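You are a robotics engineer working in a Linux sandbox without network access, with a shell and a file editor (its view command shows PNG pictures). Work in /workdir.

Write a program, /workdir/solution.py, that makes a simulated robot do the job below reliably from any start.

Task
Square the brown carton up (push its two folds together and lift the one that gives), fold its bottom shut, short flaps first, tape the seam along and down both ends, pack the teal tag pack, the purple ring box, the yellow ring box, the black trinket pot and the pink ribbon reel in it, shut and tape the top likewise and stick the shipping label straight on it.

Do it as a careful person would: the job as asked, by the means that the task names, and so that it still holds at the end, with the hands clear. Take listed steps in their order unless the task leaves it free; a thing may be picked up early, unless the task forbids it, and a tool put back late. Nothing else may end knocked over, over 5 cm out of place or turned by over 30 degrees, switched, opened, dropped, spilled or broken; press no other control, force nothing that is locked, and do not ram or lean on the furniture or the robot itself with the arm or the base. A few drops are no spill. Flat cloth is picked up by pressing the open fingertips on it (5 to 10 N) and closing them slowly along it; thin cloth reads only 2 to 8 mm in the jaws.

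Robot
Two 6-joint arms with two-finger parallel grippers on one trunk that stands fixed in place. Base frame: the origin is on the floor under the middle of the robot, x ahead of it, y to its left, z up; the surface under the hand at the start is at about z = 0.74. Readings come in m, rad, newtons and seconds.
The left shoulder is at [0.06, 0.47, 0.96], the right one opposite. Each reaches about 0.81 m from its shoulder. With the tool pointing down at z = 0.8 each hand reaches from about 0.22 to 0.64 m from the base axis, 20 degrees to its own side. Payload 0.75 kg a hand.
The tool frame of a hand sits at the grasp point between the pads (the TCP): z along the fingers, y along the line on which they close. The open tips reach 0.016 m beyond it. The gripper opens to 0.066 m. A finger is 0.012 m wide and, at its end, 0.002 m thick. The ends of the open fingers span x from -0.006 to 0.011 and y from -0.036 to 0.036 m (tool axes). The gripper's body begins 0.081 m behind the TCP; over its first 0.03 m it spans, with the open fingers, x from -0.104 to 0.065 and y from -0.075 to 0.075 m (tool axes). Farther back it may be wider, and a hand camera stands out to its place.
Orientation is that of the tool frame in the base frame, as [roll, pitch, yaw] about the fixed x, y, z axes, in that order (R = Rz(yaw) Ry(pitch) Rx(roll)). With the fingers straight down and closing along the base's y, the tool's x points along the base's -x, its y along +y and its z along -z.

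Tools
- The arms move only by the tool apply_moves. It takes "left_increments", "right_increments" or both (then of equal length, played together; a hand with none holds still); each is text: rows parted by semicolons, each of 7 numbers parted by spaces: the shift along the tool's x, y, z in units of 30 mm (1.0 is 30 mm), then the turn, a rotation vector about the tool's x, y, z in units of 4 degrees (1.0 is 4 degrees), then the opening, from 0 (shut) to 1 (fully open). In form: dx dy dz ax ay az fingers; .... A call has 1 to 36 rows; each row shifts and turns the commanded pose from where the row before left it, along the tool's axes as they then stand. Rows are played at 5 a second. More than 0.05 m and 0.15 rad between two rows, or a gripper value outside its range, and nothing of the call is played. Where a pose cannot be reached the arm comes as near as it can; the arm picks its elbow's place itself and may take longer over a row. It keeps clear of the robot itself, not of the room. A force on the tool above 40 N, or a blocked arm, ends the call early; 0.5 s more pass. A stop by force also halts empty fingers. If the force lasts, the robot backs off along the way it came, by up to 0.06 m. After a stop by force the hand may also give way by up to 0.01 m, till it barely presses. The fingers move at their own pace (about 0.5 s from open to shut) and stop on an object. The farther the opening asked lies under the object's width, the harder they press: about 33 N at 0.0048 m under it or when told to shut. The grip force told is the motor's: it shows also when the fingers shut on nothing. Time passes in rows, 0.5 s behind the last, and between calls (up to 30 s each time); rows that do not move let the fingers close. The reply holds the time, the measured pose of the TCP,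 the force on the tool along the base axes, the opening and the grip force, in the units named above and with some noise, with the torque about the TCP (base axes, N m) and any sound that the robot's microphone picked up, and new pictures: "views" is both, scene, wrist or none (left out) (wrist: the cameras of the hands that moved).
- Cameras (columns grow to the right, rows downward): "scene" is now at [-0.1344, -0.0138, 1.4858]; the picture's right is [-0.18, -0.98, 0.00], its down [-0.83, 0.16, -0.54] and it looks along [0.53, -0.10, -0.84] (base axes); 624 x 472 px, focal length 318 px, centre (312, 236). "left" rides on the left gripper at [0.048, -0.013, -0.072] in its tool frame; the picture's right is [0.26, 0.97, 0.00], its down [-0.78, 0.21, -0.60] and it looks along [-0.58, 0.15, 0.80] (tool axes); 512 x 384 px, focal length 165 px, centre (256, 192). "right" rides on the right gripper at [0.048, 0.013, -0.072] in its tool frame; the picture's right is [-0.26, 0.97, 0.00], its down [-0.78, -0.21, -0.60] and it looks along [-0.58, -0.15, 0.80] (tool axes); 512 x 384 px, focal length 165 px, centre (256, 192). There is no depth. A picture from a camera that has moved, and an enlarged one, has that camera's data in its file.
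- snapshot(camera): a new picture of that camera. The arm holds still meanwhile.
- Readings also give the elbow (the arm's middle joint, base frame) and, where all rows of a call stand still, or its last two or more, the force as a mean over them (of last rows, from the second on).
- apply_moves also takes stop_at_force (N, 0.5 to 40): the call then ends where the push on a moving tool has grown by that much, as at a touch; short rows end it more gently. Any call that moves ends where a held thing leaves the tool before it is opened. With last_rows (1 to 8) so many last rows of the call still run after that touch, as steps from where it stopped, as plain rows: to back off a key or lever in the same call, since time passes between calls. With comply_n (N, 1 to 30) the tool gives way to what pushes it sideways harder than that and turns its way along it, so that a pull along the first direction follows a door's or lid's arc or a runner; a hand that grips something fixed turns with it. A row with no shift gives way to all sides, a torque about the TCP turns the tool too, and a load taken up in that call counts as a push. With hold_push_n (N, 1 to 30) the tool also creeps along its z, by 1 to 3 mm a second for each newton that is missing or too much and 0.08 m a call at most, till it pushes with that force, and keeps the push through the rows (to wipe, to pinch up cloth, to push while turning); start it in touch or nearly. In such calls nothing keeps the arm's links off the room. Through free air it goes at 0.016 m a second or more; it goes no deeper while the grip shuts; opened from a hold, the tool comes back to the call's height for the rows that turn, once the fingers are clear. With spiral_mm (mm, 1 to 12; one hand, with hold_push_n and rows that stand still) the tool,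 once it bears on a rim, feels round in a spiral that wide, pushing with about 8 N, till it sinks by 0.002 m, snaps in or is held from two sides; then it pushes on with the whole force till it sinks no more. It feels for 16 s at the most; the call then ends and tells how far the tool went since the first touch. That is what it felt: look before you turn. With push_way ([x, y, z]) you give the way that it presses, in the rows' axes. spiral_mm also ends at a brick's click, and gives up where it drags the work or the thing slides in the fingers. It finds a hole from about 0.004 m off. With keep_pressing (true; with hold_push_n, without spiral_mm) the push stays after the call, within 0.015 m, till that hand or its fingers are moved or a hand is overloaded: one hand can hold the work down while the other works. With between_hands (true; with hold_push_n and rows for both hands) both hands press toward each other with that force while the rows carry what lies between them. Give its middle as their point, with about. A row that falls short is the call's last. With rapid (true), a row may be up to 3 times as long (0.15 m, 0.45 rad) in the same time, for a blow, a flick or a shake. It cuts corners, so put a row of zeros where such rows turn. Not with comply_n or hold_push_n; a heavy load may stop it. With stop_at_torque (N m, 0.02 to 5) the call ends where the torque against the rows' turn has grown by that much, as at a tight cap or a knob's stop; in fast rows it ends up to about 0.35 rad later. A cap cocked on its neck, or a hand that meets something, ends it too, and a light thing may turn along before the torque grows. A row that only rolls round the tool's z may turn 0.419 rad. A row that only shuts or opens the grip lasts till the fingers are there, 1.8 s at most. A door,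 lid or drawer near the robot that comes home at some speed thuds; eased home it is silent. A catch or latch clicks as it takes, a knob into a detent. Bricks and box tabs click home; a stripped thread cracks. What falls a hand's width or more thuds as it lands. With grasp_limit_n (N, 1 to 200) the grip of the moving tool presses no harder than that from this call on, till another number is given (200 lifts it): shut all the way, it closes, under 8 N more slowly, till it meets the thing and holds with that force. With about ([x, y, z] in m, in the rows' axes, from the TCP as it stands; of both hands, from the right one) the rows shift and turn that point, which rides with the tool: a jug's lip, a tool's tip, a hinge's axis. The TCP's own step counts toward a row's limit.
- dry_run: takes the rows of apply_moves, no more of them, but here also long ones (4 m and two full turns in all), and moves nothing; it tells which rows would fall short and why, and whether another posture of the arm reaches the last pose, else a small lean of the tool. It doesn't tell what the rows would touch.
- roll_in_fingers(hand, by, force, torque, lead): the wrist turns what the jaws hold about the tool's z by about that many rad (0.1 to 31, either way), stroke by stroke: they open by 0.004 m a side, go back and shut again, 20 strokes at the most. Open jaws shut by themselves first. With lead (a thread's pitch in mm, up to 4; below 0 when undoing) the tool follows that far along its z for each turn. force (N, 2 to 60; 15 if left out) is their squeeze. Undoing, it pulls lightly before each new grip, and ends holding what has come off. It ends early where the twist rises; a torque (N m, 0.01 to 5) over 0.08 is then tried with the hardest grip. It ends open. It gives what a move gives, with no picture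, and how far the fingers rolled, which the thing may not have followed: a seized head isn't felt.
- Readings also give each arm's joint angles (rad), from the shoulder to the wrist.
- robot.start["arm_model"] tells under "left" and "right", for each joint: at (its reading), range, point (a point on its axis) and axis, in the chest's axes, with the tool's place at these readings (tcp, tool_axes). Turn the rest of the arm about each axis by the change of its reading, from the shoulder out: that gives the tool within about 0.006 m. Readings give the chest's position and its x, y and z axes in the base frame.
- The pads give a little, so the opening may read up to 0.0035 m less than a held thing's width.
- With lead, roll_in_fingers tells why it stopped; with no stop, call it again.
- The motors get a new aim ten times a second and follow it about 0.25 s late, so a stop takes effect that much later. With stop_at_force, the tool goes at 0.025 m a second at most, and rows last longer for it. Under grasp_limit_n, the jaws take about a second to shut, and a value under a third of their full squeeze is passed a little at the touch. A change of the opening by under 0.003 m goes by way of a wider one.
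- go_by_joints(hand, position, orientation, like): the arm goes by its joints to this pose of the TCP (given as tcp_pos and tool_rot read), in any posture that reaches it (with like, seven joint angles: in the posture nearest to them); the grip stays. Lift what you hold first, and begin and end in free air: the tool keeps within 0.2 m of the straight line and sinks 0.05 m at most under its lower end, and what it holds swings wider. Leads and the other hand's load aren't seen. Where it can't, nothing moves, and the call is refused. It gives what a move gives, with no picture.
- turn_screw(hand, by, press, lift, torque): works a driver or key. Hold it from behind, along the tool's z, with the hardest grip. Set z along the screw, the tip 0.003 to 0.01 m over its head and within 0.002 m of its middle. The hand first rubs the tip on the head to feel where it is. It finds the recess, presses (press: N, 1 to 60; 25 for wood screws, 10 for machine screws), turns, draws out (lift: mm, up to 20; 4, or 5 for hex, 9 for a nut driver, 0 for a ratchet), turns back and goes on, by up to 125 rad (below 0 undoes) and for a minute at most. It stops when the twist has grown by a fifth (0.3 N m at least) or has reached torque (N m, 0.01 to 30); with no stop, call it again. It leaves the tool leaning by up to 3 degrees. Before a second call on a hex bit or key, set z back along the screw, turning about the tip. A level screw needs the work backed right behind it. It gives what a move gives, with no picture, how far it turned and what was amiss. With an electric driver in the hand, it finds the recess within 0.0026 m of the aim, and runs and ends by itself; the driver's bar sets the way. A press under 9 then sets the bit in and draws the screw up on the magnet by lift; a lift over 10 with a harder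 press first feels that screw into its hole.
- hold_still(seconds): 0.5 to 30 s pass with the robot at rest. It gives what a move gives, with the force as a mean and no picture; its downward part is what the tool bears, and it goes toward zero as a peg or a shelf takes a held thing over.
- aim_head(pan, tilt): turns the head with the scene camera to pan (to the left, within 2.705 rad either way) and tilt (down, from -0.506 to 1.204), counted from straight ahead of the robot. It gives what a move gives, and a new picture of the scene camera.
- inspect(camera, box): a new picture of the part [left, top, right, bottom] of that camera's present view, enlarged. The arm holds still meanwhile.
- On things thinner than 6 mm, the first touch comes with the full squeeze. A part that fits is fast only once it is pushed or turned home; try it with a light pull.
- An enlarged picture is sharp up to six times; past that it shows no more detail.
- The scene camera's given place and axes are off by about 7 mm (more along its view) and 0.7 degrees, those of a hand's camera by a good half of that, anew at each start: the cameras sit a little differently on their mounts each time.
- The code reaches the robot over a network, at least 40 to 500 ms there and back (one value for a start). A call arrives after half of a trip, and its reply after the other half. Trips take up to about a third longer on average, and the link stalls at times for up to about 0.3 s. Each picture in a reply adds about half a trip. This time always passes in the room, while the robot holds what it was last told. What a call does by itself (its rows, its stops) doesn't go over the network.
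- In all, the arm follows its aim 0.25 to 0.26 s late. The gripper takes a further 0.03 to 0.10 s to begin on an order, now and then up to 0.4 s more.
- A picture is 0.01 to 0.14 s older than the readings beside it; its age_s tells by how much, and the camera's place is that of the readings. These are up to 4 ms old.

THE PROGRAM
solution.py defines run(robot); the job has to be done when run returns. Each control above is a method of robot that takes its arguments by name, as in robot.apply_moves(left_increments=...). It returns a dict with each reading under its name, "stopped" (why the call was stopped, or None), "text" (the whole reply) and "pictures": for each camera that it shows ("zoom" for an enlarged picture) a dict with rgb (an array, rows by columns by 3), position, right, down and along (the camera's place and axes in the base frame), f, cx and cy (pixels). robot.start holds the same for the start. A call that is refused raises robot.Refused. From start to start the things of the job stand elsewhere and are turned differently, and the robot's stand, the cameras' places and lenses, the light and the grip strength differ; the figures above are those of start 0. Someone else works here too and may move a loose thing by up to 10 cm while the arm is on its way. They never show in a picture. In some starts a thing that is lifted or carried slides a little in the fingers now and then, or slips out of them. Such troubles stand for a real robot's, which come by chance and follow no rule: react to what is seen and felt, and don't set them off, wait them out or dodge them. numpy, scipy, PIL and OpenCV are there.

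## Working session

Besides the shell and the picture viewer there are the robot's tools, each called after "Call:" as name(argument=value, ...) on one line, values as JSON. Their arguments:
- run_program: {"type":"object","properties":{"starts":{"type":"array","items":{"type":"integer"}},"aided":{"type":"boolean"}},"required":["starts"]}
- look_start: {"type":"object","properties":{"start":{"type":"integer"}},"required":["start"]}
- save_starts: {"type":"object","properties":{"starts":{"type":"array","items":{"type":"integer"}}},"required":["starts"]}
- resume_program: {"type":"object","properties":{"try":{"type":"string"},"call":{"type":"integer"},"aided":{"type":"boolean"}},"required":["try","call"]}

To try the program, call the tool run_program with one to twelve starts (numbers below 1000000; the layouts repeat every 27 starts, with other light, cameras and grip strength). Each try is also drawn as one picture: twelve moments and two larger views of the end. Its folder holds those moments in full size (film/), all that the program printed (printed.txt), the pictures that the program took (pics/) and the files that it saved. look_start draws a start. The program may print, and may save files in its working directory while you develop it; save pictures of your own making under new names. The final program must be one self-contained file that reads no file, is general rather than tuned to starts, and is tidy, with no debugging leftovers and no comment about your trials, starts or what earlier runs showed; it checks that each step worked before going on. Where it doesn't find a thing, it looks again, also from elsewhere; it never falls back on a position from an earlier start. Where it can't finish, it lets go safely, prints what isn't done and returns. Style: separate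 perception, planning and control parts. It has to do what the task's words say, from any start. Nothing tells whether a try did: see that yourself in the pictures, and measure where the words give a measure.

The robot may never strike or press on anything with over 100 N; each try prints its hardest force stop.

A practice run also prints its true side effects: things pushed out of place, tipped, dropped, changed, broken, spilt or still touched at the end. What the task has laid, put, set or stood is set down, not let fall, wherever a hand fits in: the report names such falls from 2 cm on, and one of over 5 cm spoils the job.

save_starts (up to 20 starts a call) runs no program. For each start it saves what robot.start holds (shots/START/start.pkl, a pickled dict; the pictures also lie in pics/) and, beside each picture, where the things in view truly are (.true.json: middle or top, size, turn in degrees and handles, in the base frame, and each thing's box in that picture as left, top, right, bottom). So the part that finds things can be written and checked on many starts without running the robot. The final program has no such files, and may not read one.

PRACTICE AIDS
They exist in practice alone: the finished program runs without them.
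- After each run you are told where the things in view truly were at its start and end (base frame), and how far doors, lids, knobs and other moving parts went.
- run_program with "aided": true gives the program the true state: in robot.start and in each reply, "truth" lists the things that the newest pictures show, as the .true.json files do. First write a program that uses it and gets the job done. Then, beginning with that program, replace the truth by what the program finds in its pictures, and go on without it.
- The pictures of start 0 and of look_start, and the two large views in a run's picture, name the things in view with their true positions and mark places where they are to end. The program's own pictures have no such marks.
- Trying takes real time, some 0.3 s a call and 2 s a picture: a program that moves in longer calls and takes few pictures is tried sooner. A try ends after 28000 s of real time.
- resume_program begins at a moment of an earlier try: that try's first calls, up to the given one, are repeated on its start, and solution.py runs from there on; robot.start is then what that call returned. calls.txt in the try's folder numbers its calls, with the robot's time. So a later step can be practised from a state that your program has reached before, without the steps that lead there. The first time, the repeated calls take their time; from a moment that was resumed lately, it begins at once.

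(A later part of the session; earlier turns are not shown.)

```bash
cd /workdir; wc -l src/*.py
```

```text
   232 src/a_geom.py
   204 src/b_control.py
   217 src/c_cameras.py
   201 src/d_edges.py
   257 src/e_things.py
   255 src/m_plan.py
    58 src/n_gun.py
   727 src/p_job.py
   159 src/z_dev.py
  2310 total
```

```bash
cd /workdir; cat src/p_job.py
```

```text
# ======================================================================================
# The job
# ======================================================================================

def both(pose, hands=HANDS):
    return {hand: pose(hand) for hand in hands}


class Job:
    """Each step looks at the work and says whether it is done; if not, it takes the next action toward that."""

    def __init__(self, robot):
        self.driver = Driver(robot)
        self.eyes = Eyes(self.driver)
        self.carton = Carton('lying', 0.42, -0.12, rad(-90), 2)
        self.goods = {}  # by name, the frames of those that are not yet packed
        self.board = self.label = self.gun = self.places = None
        self.roller = None  # while the tape gun is held
        self.creased = False  # whether the upper short flaps have been folded far in

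    def steps(self):
        packing = [('pack the ' + good.name, lambda good=good: self.pack(good), 8) for good in GOODS]
        return [('calibrate the cameras', self.calibrate, 3), ('find the things', self.survey, 2),
                ('square the carton up', self.square_up, 12), ('shut and tape the bottom', self.seal, 10),
                ('turn the carton over', self.turn_over, 7), ('open the top', self.open_top, 7), *packing,
                ('shut and tape the top', self.seal, 10), ('stick the label on', self.stick_label, 4)]

    @property
    def closing(self):
        return self.places.closing[self.carton.stance]

    def persist(self, step, rounds):
        for _ in range(rounds):
            try:
                self.mark()  # DEV
                if step():
                    return True
            except Trouble as trouble:
                print('Trying again, as %s.' % trouble)
                if not self.withdraw():
                    break
        return False

    # ---- Getting out of the way, and looking ----

    def park(self, hands=HANDS):
        self.driver.glide(both(lambda hand: PARKED * MIRROR[hand], hands))

    def clear_off(self, hands=HANDS):
        """Draw the hands back along their fingers, lift them over the work and park them."""
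        def way(hand):
            arm = self.driver.arms[hand]
            if np.abs(arm.posture - PARKED * MIRROR[hand]).max() < 0.1:
                return [arm.posture]
            back = arm.model.carried(arm.posture, -0.05 * arm.aim.R[:, 2])
            return [back, arm.model.carried(back, max(0, 1.02 - arm.model.tool(back).p[2]) * Z), PARKED * MIRROR[hand]]

        self.driver.glide(both(way, hands))

    def withdraw(self):
        """Put the tape gun back, let go of everything and park. Says whether that was done."""
        for _ in range(3):
            try:
                if self.roller:
                    self.put_gun_back()
                for hand, arm in self.driver.arms.items():
                    if arm.opening < 0.03:
                        self.driver.grip(hand, min(OPEN, max(0.035, arm.width + 0.012)))
                self.clear_off()
                return True
            except Trouble as trouble:
                print('Withdrawing again, as %s.' % trouble)
        return False

    def views(self, point, radius, hands=HANDS):
        """Pictures of a place: as things stand, then with the free hands out of the way, then from those hands."""
        yield self.eyes.zoom(point, radius)
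        if hands:
            self.clear_off(hands)
        yield self.eyes.zoom(point, radius + 0.05)
        for hand in hands:
            self.driver.glide({hand: SURVEY[2 if SIDE[hand] * point[1] < 0.3 else 0] * MIRROR[hand]})
            picture = self.eyes.look(hand)
            self.park([hand])
            yield picture

    def see(self, thing, centre, reach, hands=HANDS):
        floor = self.floor if isinstance(thing, Good) else lambda point: TABLE
        for picture in self.views(vec(*centre[:2], TABLE + thing.height), reach + 0.06, hands):
            frame, quality = thing.find(picture, centre, reach, floor)
            if quality > 0.4:
                return frame
        raise Trouble('the %s is not to be seen' % thing.name)

    def floor(self, point):
        on_board = self.board is None or np.all(np.abs(self.board.local(point)[:2]) < BOARD_HALF[:2])
        return TABLE + BOARD_HEIGHT * on_board

    def see_carton(self, *others, free=HANDS):
        """Look for the carton as it is expected, then farther around and also as the others."""
        expected = self.carton
        found, quality = find_carton(self.eyes.zoom(expected.mouth.p, 0.2), [expected], 0.03, rad(10))
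        if quality < 0.48:
            for picture in self.views(expected.walls.p, 0.3, free):
                found, quality = find_carton(picture, [expected, *others], 0.16, rad(45))
                if quality > 0.4:
                    found, quality = max((found, quality), find_carton(self.eyes.zoom(found.mouth.p, 0.2), [found], 0.01, 0.05),
                                         key=lambda result: result[1])
                if quality > 0.45:
                    break
            else:
                raise Trouble('the carton is not to be seen')
        self.carton = found
        self.told(found, quality)  # DEV
        return found

    def confirm_carton(self):
        """With the hands about to touch the carton, make sure that it's still where it was seen."""
        now = carton_now(self.eyes.zoom(self.carton.mouth.p, 0.27), self.carton)
        if not now.is_at(self.carton.place, 0.012, 5):
            self.carton = now
            raise Trouble('the carton is no longer where it was seen')

    def calibrate(self):
        self.eyes.aim_head(-0.12, 0.88)
        shots = []
        for posture in SURVEY:
            self.driver.glide(both(lambda hand: posture * MIRROR[hand]))
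            self.driver.call('hold_still', seconds=0.5)
            shots += [self.eyes.raw(hand) for hand in HANDS]
        self.park()
        for point, radius in (((0.7, -0.1, 0.87), 0.17), ((0.47, 0.17, 0.77), 0.17), ((0.45, -0.3, 0.76), 0.22)):
            shots.append(self.eyes.raw('scene', self.eyes.box_around(vec(*point), radius)))
        return self.eyes.learn(shots) < 0.012

    def survey(self):
        self.goods = {good.name: self.see(good, vec(0.42, 0.16, 0), 0.18) for good in GOODS}
        middle = np.mean([frame.p for frame in self.goods.values()], 0)
        for picture in self.views(middle, 0.2):
            board, quality = fit_rigid(Edges(picture), BOARD, level(*middle[:2], 0), 0.05, math.pi / 2)
            if quality > 0.45:
                self.board, self.places = board, Places(board)
                self.label = self.see(LABEL, vec(0.62, 0.15, 0), 0.16)
                self.gun = self.see(GUN, vec(0.5, -0.5, 0), 0.2)
                return True
        raise Trouble('the board is not to be seen')

    # ---- Squaring the carton up ----

    def square_up(self):
        other = Carton('upended', *self.places.shearing.p[:2], 0, 35) if self.carton.stance == 'lying' else \
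            Carton('lying', 0, 0, 0, 30).at(self.places.flat)
        carton = self.see_carton(other)
        if carton.stance == 'upended':
            if abs(carton.shear - 90) < 7:
                return True
            self.pinch()
            self.shear()
        elif carton.shear > 23 and carton.is_at(self.places.flat.shifted(0.04 * X), 0.06, 20):
            self.stand_up()
            self.see_carton(free=[])
            self.pinch(['left'])
            self.shear()
        elif carton.shear > 9 and carton.is_at(self.places.flat, 0.05, 20):
            self.squeeze()
        elif not carton.is_at(self.places.flat, 0.02, 8) or not self.eyes.calibration.touches:
            self.drag()
        elif carton.far > -12:
            self.bend_flap()
        else:
            self.lift_fold()
        return False

    def drag(self):
        """Slide the flat carton to the work place under the finger tips; their height on it refines the calibration."""
        d, start, goal = self.driver, self.carton.place, self.places.flat
        leans = drag_leans(start, goal)
        if 'right' not in leans:
            raise Trouble('the carton is out of reach')
        if 'left' not in leans:
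            goal = start.shifted(goal.at(DRAG_SPOTS['left']) - start.at(DRAG_SPOTS['left']))

        def tips(sheet, up=0.0):
            return both(lambda hand: drag_pose(sheet, hand, leans[hand], up), leans)

        d.glide({hand: [tips(start, 0.12)[hand], tips(start, 0.04)[hand]] for hand in leans}, opening=SHUT)
        self.confirm_carton()
        press = both(lambda hand: -9 * Z)
        d.go(tips(start, 0.012), speed=0.08)
        d.move(tips(start), speed=0.05)
        d.move(tips(start), push=press)
        ends = both(lambda hand: goal.at(start.local(d.arms[hand].pose.p)), leans)
        aims = tips(goal)
        for _ in range(3):
            d.move(aims, push=press, speed=0.05, rest=1)
            print('  short', [((ends[h] - d.arms[h].pose.p) * 1000).round() for h in leans])  # DEV
            aims = both(lambda hand: aims[hand].shifted((ends[hand] - d.arms[hand].pose.p) * (1, 1, 0)), leans)
        d.move(tips(goal), push=press, speed=0.05, rest=1)
        self.show('dragged', leans)  # DEV
        touches = both(lambda hand: (d.arms[hand].read_joints, lowest_spot(d.arms[hand].pose.R), goal.at(DRAG_SPOTS[hand])[2]), leans)
        print('  touch', {h: round(1000 * (d.arms[h].pose.at(t[1])[2] - t[2]), 1) for h, t in touches.items()}, leans)  # DEV
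        d.go(tips(goal, 0.05))
        self.carton = self.carton.at(goal)
        if self.carton.shear < 7:
            self.eyes.calibration.touches.update(touches)
            self.eyes.refit()

    def slip_under_flap(self):
        """Feel with the right hand's lower finger for the gap between the two layers of flaps."""
        d, sheet = self.driver, self.carton.place
        for up in (0, 0.0015, -0.0015, 0.003):
            for radius in (0.085, 0.08):
                d.go({'right': flap_scoop(sheet, radius, up=up)}, speed=0.04, rest=1)
            d.move({'right': flap_scoop(sheet, 0.064, up=up)}, speed=0.025, rest=1)
            self.show('under %s' % up, ['right'])  # DEV
            if (d.right.aim.p - d.right.pose.p) @ sheet.R[:, 1] < 0.007:
                return
        raise Trouble('the finger does not get under the flap')

    def bend_flap(self):
        """Bend the upper left flap up, so that the one under it can be held down."""
        d, sheet = self.driver, self.carton.place
        d.glide({'left': wall_pin(sheet, -0.09, 0.13), 'right': flap_scoop(sheet, 0.09, up=0.1, x=0.05)}, opening={'left': 0.04, 'right': OPEN})
        d.go({'left': wall_pin(sheet, -0.025, 0.04), 'right': flap_scoop(sheet, 0.09, up=0.054)})
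        self.confirm_carton()
        d.go({'left': wall_pin(sheet, -0.025, 0.016), 'right': flap_scoop(sheet, 0.09, up=0.014)}, speed=0.08)
        d.move({'left': wall_pin(sheet, -0.025, 0)}, speed=0.05)
        d.move({'left': wall_pin(sheet, -0.025, 0)}, push={'left': -14 * Z})
        self.slip_under_flap()
        d.move({'right': [flap_scoop(sheet, 0.06, angle) for angle in (8, 25, 45, 60)]}, speed=0.05, rest=5)
        d.move({'right': [flap_scoop(sheet, 0.06, 45), flap_scoop(sheet, 0.065, 25), flap_scoop(sheet, 0.1, 10)]}, speed=0.05)
        d.go({'left': wall_pin(sheet, -0.04, 0.11), 'right': flap_scoop(sheet, 0.095, up=0.1, x=0.2)})
        self.carton = self.carton.but(far=-20)

    def lift_fold(self):
        """Hold the lower layer down and lift the right fold, which gives, out of the dead flat."""
        d, sheet = self.driver, self.carton.place
        d.glide({'left': [flap_pin(sheet, -0.135, 0.12), flap_pin(sheet, -0.135, 0.05)],
                 'right': [fold_scoop(sheet, 0.16, up=0.12), fold_scoop(sheet, 0.162, up=0.05)]},
                opening={'left': SHUT, 'right': OPEN})
        self.confirm_carton()
        d.go({'left': flap_pin(sheet, -0.135, 0.012), 'right': fold_scoop(sheet, 0.162, up=0.012)}, speed=0.06)
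        d.go({'left': flap_pin(sheet, -0.128, 0.004), 'right': fold_scoop(sheet, 0.162, up=0.004)}, speed=0.04)
        d.move({'left': [flap_pin(sheet, -0.11, 0.004), flap_pin(sheet, -0.11, 0)]}, speed=0.04)
        d.move({'left': flap_pin(sheet, -0.11, 0)}, push={'left': -16 * Z})
        d.go({'right': fold_scoop(sheet, 0.16)}, speed=0.03, rest=1)
        d.move({'right': fold_scoop(sheet, 0.145)}, speed=0.04)
        self.show('under', ['right'])  # DEV
        arc = ((0.145, 5), (0.143, 10), (0.139, 20), (0.136, 35), (0.136, 50))
        d.move({'right': [fold_scoop(sheet, *spot) for spot in arc]}, speed=0.05)
        self.show('lifted')  # DEV
        d.move({'right': [fold_scoop(sheet, 0.136, angle) for angle in (35, 20)]}, speed=0.05)
        d.move({'right': [fold_scoop(sheet, 0.14, 8), fold_scoop(sheet, 0.17, up=0.027, lean=35)]}, speed=0.06)
        d.go({'left': [flap_pin(sheet, -0.14, 0.012), flap_pin(sheet, -0.14, 0.1)], 'right': fold_scoop(sheet, 0.19, up=0.09, lean=10)})
        self.carton = self.carton.but(shear=16)

    def squeeze(self):
        """Push the two folds together until the carton is square, and let it spring back."""
        d, sheet, rest = self.driver, self.carton.place, self.carton.shear
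        pushes = {'left': left_fold_push, 'right': right_fold_push}

        def push(hand, shear):
            return pushes[hand](sheet.shifted(np.interp(shear, (30, 60), (0, 1)) * self.places.slide), shear)

        d.glide({'left': [left_fold_push(sheet, rest, 0.013, 0.12), left_fold_push(sheet, rest, 0.013, 0.05)],
                 'right': [right_fold_push(sheet, rest, 0.015).shifted(up * Z) for up in (0.09, 0.05)]}, opening={'left': SHUT, 'right': 0.044})
        self.confirm_carton()
        d.go({'left': left_fold_push(sheet, rest, 0.01, 0.001), 'right': right_fold_push(sheet, rest, 0.012)}, speed=0.05)
        for force, shears in ((3, [rest]), (5, [rest + 5, 30, 45]), (2, [60, 75, 84] + [84] * 8 + [75, 60, 45]), (0, [30])):
            d.move(both(lambda hand: [push(hand, shear) for shear in shears]),
                   speed=0.06, push=both(lambda hand: SIDE[hand] * force * sheet.R[:, 0]))
        aside = right_fold_push(sheet, 30, 0.02)
        d.go({'left': [left_fold_push(sheet, 30, 0.01, 0.008), left_fold_push(sheet, 30, 0.015, 0.15)], 'right': [aside, aside.shifted(0.08 * Z)]})
        self.carton = self.carton.but(shear=31)

    def stand_up(self):
        """Take the lying carton by its upper long flap and stand it on its top flaps. The hand keeps its hold."""
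        d, carton = self.driver, self.carton
        grip = flap_grip(carton, 'right', 0, 33).shifted(0.002 * Z)
        before = grip.shifted(0.004 * Z - 0.037 * carton.place.R[:, 1])
        d.glide({'left': PARKED * MIRROR['left'], 'right': before.shifted(0.07 * Z)}, opening=0.05)
        self.confirm_carton()
        d.go({'right': before})
        d.go({'right': grip}, speed=0.05)
        spot = carton.mouth.local(grip.p)
        d.move({'right': [(Pose(tipped(carton, tilt).at(spot), grip.R), opening)
< truncated lines 287-423 >
...the %s flap does not go down' % hand)

        if carton.left < 35:
            d.glide({'left': outside['left'], 'right': [wedge(mouth, 0.11), wedge(mouth, 0.06)]}, opening=OPEN)
            self.confirm_carton()
            d.go({'left': outside['left'][1], 'right': wedge(mouth, 0.035)})
            d.move({'right': (wedge(mouth, -0.003), 0.06)}, speed=0.04)
            for up, opening in ((-0.005, 0.06), (-0.016, 0.053), (-0.028, 0.047)):
                d.move({'right': (wedge(mouth, up), opening)}, speed=0.03, rest=1, push={'right': -8 * Z})
            self.show('wedged', ['right'])  # DEV
            close('left', 14)
            d.grip('right', 0.02)
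            d.go({'right': wedge(mouth, 0.1)})
        else:
            d.glide({'left': outside['left']}, opening=OPEN)
            self.confirm_carton()
            close('left', 14)
        self.carton = carton.but(left=90, near=95, far=95)
        d.glide({'right': outside['right']}, opening=OPEN)
        d.go({'right': outside['right'][1]})
        close('right', 12)
        self.carton = self.carton.but(right=90)
        d.go({'left': [long_flap_push(mouth, 'left', 70), long_flap_push(mouth, 'left', 45), long_flap_push(mouth, 'left', 35, up=0.035),
                       long_flap_push(mouth, 'left', 35, up=0.035).shifted(-0.07 * X)]})
        d.glide({'left': d.left.nearest(straddle(mouth, 0.07))})
        self.bear_down(straddle(mouth, 0))
        d.go({'right': long_flap_push(mouth, 'right', 90, 0.05, 0.06)})
        self.park(['right'])
        self.show('straddled', ['left'])  # DEV
        picture = self.eyes.zoom(mouth.p, 0.2)
        self.carton = carton_now(picture, self.carton.but(shear=90))
        self.told(self.carton, 0)  # DEV
        if d.left.lag > 0.012 or find_carton(picture, [self.carton], 0.005, 0.02)[0].right < 75:
            raise Trouble('the long flaps do not stay shut')

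    def bear_down(self, pose):
        """Hold the carton down with the left hand."""
        self.driver.move({'left': pose}, speed=0.06)
        self.driver.move({'left': pose}, push={'left': -22 * Z})

    def take_gun(self):
        """Pick the gun up by its handle, loosely at first, so that it sinks against the hand and can slip no further."""
        d, model = self.driver, ARMS['right']
        for _ in range(4):
            self.gun = self.see(GUN, self.gun.p, 0.12, ['right'])
            q = gun_pick(self.gun)
            high = model.carried(q, vec(-0.02, 0, 0.13))
            d.glide({'right': [np.r_[high[:4], max(high[4], 0.4), high[5]], high, model.carried(q, vec(-0.01, 0, 0.05))]}, opening=OPEN)
            now, quality = GUN.find(self.eyes.look('right'), self.gun.p, 0.12)
            if quality < 0.4 or now.gap(self.gun)[0] < 0.012 and now.gap(self.gun)[1] < rad(8):
                d.glide({'right': q}, speed=0.06)
                if 0.018 < d.grip('right', SHUT, grasp_limit_n=9) < 0.027:
                    break
                d.grip('right', OPEN, grasp_limit_n=200)
            self.clear_off(['right'])
        else:
            raise Trouble('the tape gun cannot be gripped')
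        self.roller = Roller(d, self.eyes)
        d.glide({'right': [model.carried(q, up * Z) for up in (0.06, 0.12)]}, speed=0.05)
        d.grip('right', SHUT, grasp_limit_n=200)
        d.call('hold_still', seconds=1)
        self.roller.hold = self.roller.look()
        d.glide({'right': [model.carried(q, 0.17 * Z), model.solve(self.roller.tool_for(gun_ready(self.carton.mouth)))]})
        self.mark('gun')  # DEV

    def put_gun_back(self):
        d, model = self.driver, ARMS['right']
        if d.right.width > 0.015:
            q = gun_pick(self.gun)
            if self.carton.mouth.local(d.right.aim.at(self.roller.hold.p))[1] > -0.1:
                self.roller.lift_off()
            self.clear_off(['left'])
            if d.right.aim.gap(model.tool(q))[0] > 0.15:
                d.glide({'right': [model.solve(self.roller.tool_for(gun_ready(self.carton.mouth))), model.carried(q, 0.17 * Z)]})
            d.glide({'right': model.carried(q, 0.1 * Z)})
            d.glide({'right': [model.carried(q, up * Z) for up in (0.05, 0.001)]}, speed=0.04)
            self.show('gun down', ['right'])  # DEV
            if d.right.pose.gap(model.tool(q))[0] > 0.025:
                raise Trouble('the tape gun does not go down on the table')
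        self.roller = None
        d.right.carry()
        d.grip('right', 0.05, grasp_limit_n=200)
        self.clear_off()

    def tape(self, fresh):
        """Lay one strip up the far end, along the seam and down the near end, and cut it there.

        Tape rips off the roll as it's laid on bare card, but for a strip's beginning; till then the roller presses harder.
        """
        d, mouth = self.driver, self.carton.mouth
        if not fresh:
            d.glide({'left': straddle(mouth, 0.07)}, opening=OPEN)
            self.confirm_carton()
            self.bear_down(straddle(mouth, 0))
        self.take_gun()
        roller = self.roller

        def fly(spots):
            for spot in spots:
                roller.roll(gun_pose(mouth, *spot))

        def lay(spots, force, audible=fresh):
            for spot in spots:
                any(roller.press(gun_pose(mouth, *spot), more * mouth.R @ force) for more in ((1, 1.15, 1.3) if audible else (1.1,)))

        beyond = gun_pose(mouth, 0.145, 0.025, 20)
        d.go({'right': [roller.tool_for(gun) for gun in (beyond.shifted(vec(0, -0.1, 0.01)), beyond, gun_pose(mouth, 0.14, -0.02, 12))]})
        fly([(0.138, -0.044, 5), (0.128, *UP_FAR_END[0][1:])])
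        lay(UP_FAR_END[:1], -5 * X, False)
        lay(UP_FAR_END[1:], -5.5 * X)
        fly(ROUND_FAR_CORNER)
        lay(ALONG_SEAM[:3], -6.5 * Z)
        d.go({'left': [straddle(mouth, 0.05), straddle(mouth, 0.07).shifted(vec(-0.03, 0.12, 0))]})
        lay(ALONG_SEAM[3:9], -6.5 * Z)
        d.glide({'left': d.left.nearest(top_pin(mouth, 0.07).shifted(0.05 * Y))})
        d.go({'left': top_pin(mouth, 0.02)})
        self.bear_down(top_pin(mouth, 0))
        lay(ALONG_SEAM[9:], -6.5 * Z)
        self.mark('edge')  # DEV
        fly(ROUND_NEAR_CORNER)
        lay(DOWN_NEAR_END, 5.5 * X)
        x, z, _ = DOWN_NEAR_END[-1]
        any('snap' in roller.roll(gun_pose(mouth, x, z, lean), mouth.R @ (4 * X)) for lean in (47, 41, 36, 32))
        roller.roll(gun_pose(mouth, x - 0.02, z, 45))
        d.go({'right': roller.tool_for(gun_pose(mouth, -0.165, -0.02, 52))}, speed=0.05)
        self.put_gun_back()
        self.carton = self.carton.but(left=90, right=90)

    def is_taped(self):
        """Look for the tape on the seam and the near end, and with the right hand's camera on the far end."""
        mouth = self.carton.mouth
        picture = self.eyes.zoom(mouth.at(0, 0, -0.02), 0.13)
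        shares = {name: tape_share(picture, mouth, name) for name in ('seam', 'near end')}
        self.driver.glide({'right': [far_end_view(mouth).shifted(vec(-0.04, -0.06, 0.08)), far_end_view(mouth)]}, opening=OPEN)
        shares['far end'] = tape_share(self.eyes.look('right'), mouth, 'far end')
        self.clear_off(['right'])
        print('  shares', shares)  # DEV
        bare = [name for name, share in shares.items() if share < 0.85]
        if bare:
            print('The tape has gaps on the %s.' % ' and the '.join(bare))
        return not bare

    # ---- Turning the carton over and packing it ----

    def turn_over(self):
        shut = self.carton.but(left=90, near=90, right=90, far=90)
        stances = [shut.but(stance='upended'), shut.but(stance='on end'), Carton('upright', shut.x, shut.y, shut.yaw)]
        carton = self.see_carton(*(other for other in stances if other.stance != shut.stance))
        if carton.stance == 'upright':
            return True
        if carton.stance == 'upended':
            self.carry(stances[1], 0 * Z, -50, 60, 0.06)
        else:
            self.carry(stances[2], vec(-0.025, 0, 0.03), -65, 52, 0.03)
        return False

    def carry(self, goal, spot, pitch, lean, lift):
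        """Clasp the carton at a spot off its middle and set it on the closing place, pitched away to its next stance if the goal has that."""
        d, goal = self.driver, goal.at(self.places.closing[goal.stance])
        start, end = (Pose(carton.walls.p, carton.place.R) for carton in (self.carton, goal))
        swing = 0 if goal.stance == self.carton.stance else 90

        def hands(frame, share, gap=0.0):
            return both(lambda hand: clasp(frame @ Pose(turn(Y, rad(share * swing)) @ spot), hand, pitch + share * swing, gap, lean))

        def aloft(share):
            between = start.toward(end, share)
            return hands(Pose((*between.p[:2], start.p[2] + lift), between.R), share)

        beside = hands(start, 0, 0.04)
        way = both(lambda hand: [aloft(share)[hand] for share in np.linspace(0, 1, 7)])
        d.glide(both(lambda hand: [ARMS[hand].start_for([beside[hand].shifted(up * (Z + 0.5 * SIDE[hand] * Y)), *way[hand]]) for up in (0.1, 0)]),
                opening=OPEN)
        self.confirm_carton()
        press = both(lambda hand: -7 * SIDE[hand] * start.R[:, 1])
        d.go(hands(start, 0, 0.012))
        d.move(hands(start, 0), speed=0.04)
        d.move(hands(start, 0), push=press, rest=1)
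        d.move(aloft(0), push=press, speed=0.08)
        d.move(way, push=press)
        self.carton = goal
        d.move(hands(end.shifted(0.002 * Z), 1), push=press, speed=0.06, rest=1)
        d.go(hands(end, 1, 0.03), speed=0.08)
        d.go({hand: pose.shifted(0.12 * Z) for hand, pose in hands(end, 1, 0.05).items()})
        self.clear_off()

    def open_top(self):
        carton = self.see_carton()
        if max(carton.near, carton.far) > -15 and carton.is_at(self.closing, 0.025, 8):
            self.spread_short_flaps()
        elif max(carton.near, carton.far) > -15:
            self.pinch()
            self.set_down(self.closing, 0.006)
        elif max(carton.left, carton.right) > -38:
            self.pinch()
            self.splay(self.places.packing, left=106)
            self.clear_off()
        else:
            return True
        return False

    def spread_short_flaps(self):
        d, mouth = self.driver, self.carton.mouth.shifted(-0.002 * Z)

        def push(hand, angle, out=0.0, up=0.0):
            return short_flap_push(mouth, hand, angle, -1, 24, out, up)

        d.glide(both(lambda hand: push(hand, 0, -0.017, 0.065)), opening=SHUT)
        self.confirm_carton()
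        d.go(both(lambda hand: push(hand, 0, -0.017)))
        d.move(both(lambda hand: [push(hand, angle) for angle in (0, -20, -40, -60, -75)]), speed=0.08, rest=5)
        d.move(both(lambda hand: [push(hand, angle) for angle in (-55, -35, -15)]), speed=0.08)
        d.go(both(lambda hand: push(hand, 0, up=0.075)))
        self.carton = self.carton.but(near=-28, far=-32)
        self.clear_off()

    def pack(self, good):
        """The right hand packs; what it cannot take from where it stands, the left hand sets before it."""
        frame = self.goods[good.name] = self.see(good, self.goods[good.name].p, 0.13)
        carton = self.see_carton()
        if not carton.is_at(self.places.packing, 0.03, 10):
            self.pinch()
            self.set_down(self.places.packing, 0.006)
            self.clear_off()
            return False
        others = [other.body.placed(self.goods[other.name]) for other in GOODS if other is not good and other.name in self.goods]
        obstacles = sum(others, BASE_PLATE + FEEDER.placed(self.label) + carton.figure)
        lean = math.copysign(15, SLOTS[good.name][1])
        pick = best_pick('right', good, frame, {lean: way_into(carton, good, lean)}, obstacles)
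        if pick:
            return self.put_in(good, *pick)
        for relay in self.places.relays:
            if relay.gap(frame)[0] > 0.02 and obstacles.distance(good.body.placed(relay).lines[:, 0]) > 0.015:
                ways = {lean: [over(nip(relay, good, lean), distance) for distance in (0.09, 0.02, 0)] for lean in (-17, -25, -38, -50)}
                pick = best_pick('left', good, frame, ways, obstacles)
                if pick:
                    self.hand_on(good, *pick)
                    self.goods[good.name] = relay
                    return False
        raise Trouble('no hand can get at the %s' % good.name)

    def take(self, hand, good, grip, then):
        """Grip the good, after a last look from just over it, and draw it up."""
        d, model, frame = self.driver, ARMS[hand], self.goods[good.name]
        q = model.start_for([over(grip, 0.09), grip, *then])
        d.glide({hand: [model.carried(q, 0.08 * Z), q]}, opening=good.opening)
        d.go({hand: over(grip, 0.05)})
        now, quality = good.find(self.eyes.look(hand), frame.p, 0.03, self.floor)
        if quality < 0.35 or now.gap(frame)[0] > 0.01:
            raise Trouble('the %s is no longer where it was seen' % good.name)
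        d.go({hand: grip}, speed=0.06)
        d.grip(hand, SHUT)
        self.check_grip(hand, good)
        d.go({hand: over(grip, 0.09)})
        self.check_grip(hand, good)

    def check_grip(self, hand, good):
        if not -0.007 < self.driver.arms[hand].width - good.width < 0.003:
            raise Trouble('the %s is not in the fingers' % good.name)

    def hand_on(self, good, grip, way):
        d = self.driver
        self.take('left', good, grip, way)
        d.go({'left': way[:2]})
        d.move({'left': way[2]}, speed=0.05)
        d.grip('left', OPEN)
        d.go({'left': way[0]})
        self.clear_off(['left'])

    def put_in(self, good, grip, way):
        d, model = self.driver, ARMS['right']
        self.take('right', good, grip, [])
        d.glide({'right': [model.carried(d.right.posture, (way[0].p[2] - d.right.aim.p[2]) * Z), model.start_for(way)]})
        self.check_grip('right', good)
        d.go({'right': way[1]})
        d.move({'right': way[2:]}, speed=0.05)
        self.show('set', ['right'])  # DEV
        self.goods[good.name] = self.carton.place
        d.grip('right', d.right.width + 0.009)
        d.go({'right': way[1]})
        slot = self.carton.place.at(*SLOTS[good.name][:2], 0)
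        inside, quality = good.find(self.eyes.look('right'), slot, 0.02, lambda point: TABLE + 0.008)
        d.go({'right': way[0]})
        self.park(['right'])
        if quality < 0.35:
            raise Trouble('the %s is not seen in the carton' % good.name)
        del self.goods[good.name]
        return True

    # ---- The label ----

    def stick_label(self):
        return True


def run(robot):
    job = Job(robot)
    steps = job.steps()
    for k, (name, step, rounds) in enumerate(steps):
        if not job.persist(step, rounds):
            print('Not done: %s.' % '; '.join(name for name, _, _ in steps[k:]))
            break
    else:
        print('The carton is packed, taped and labelled.')
    job.withdraw()
```

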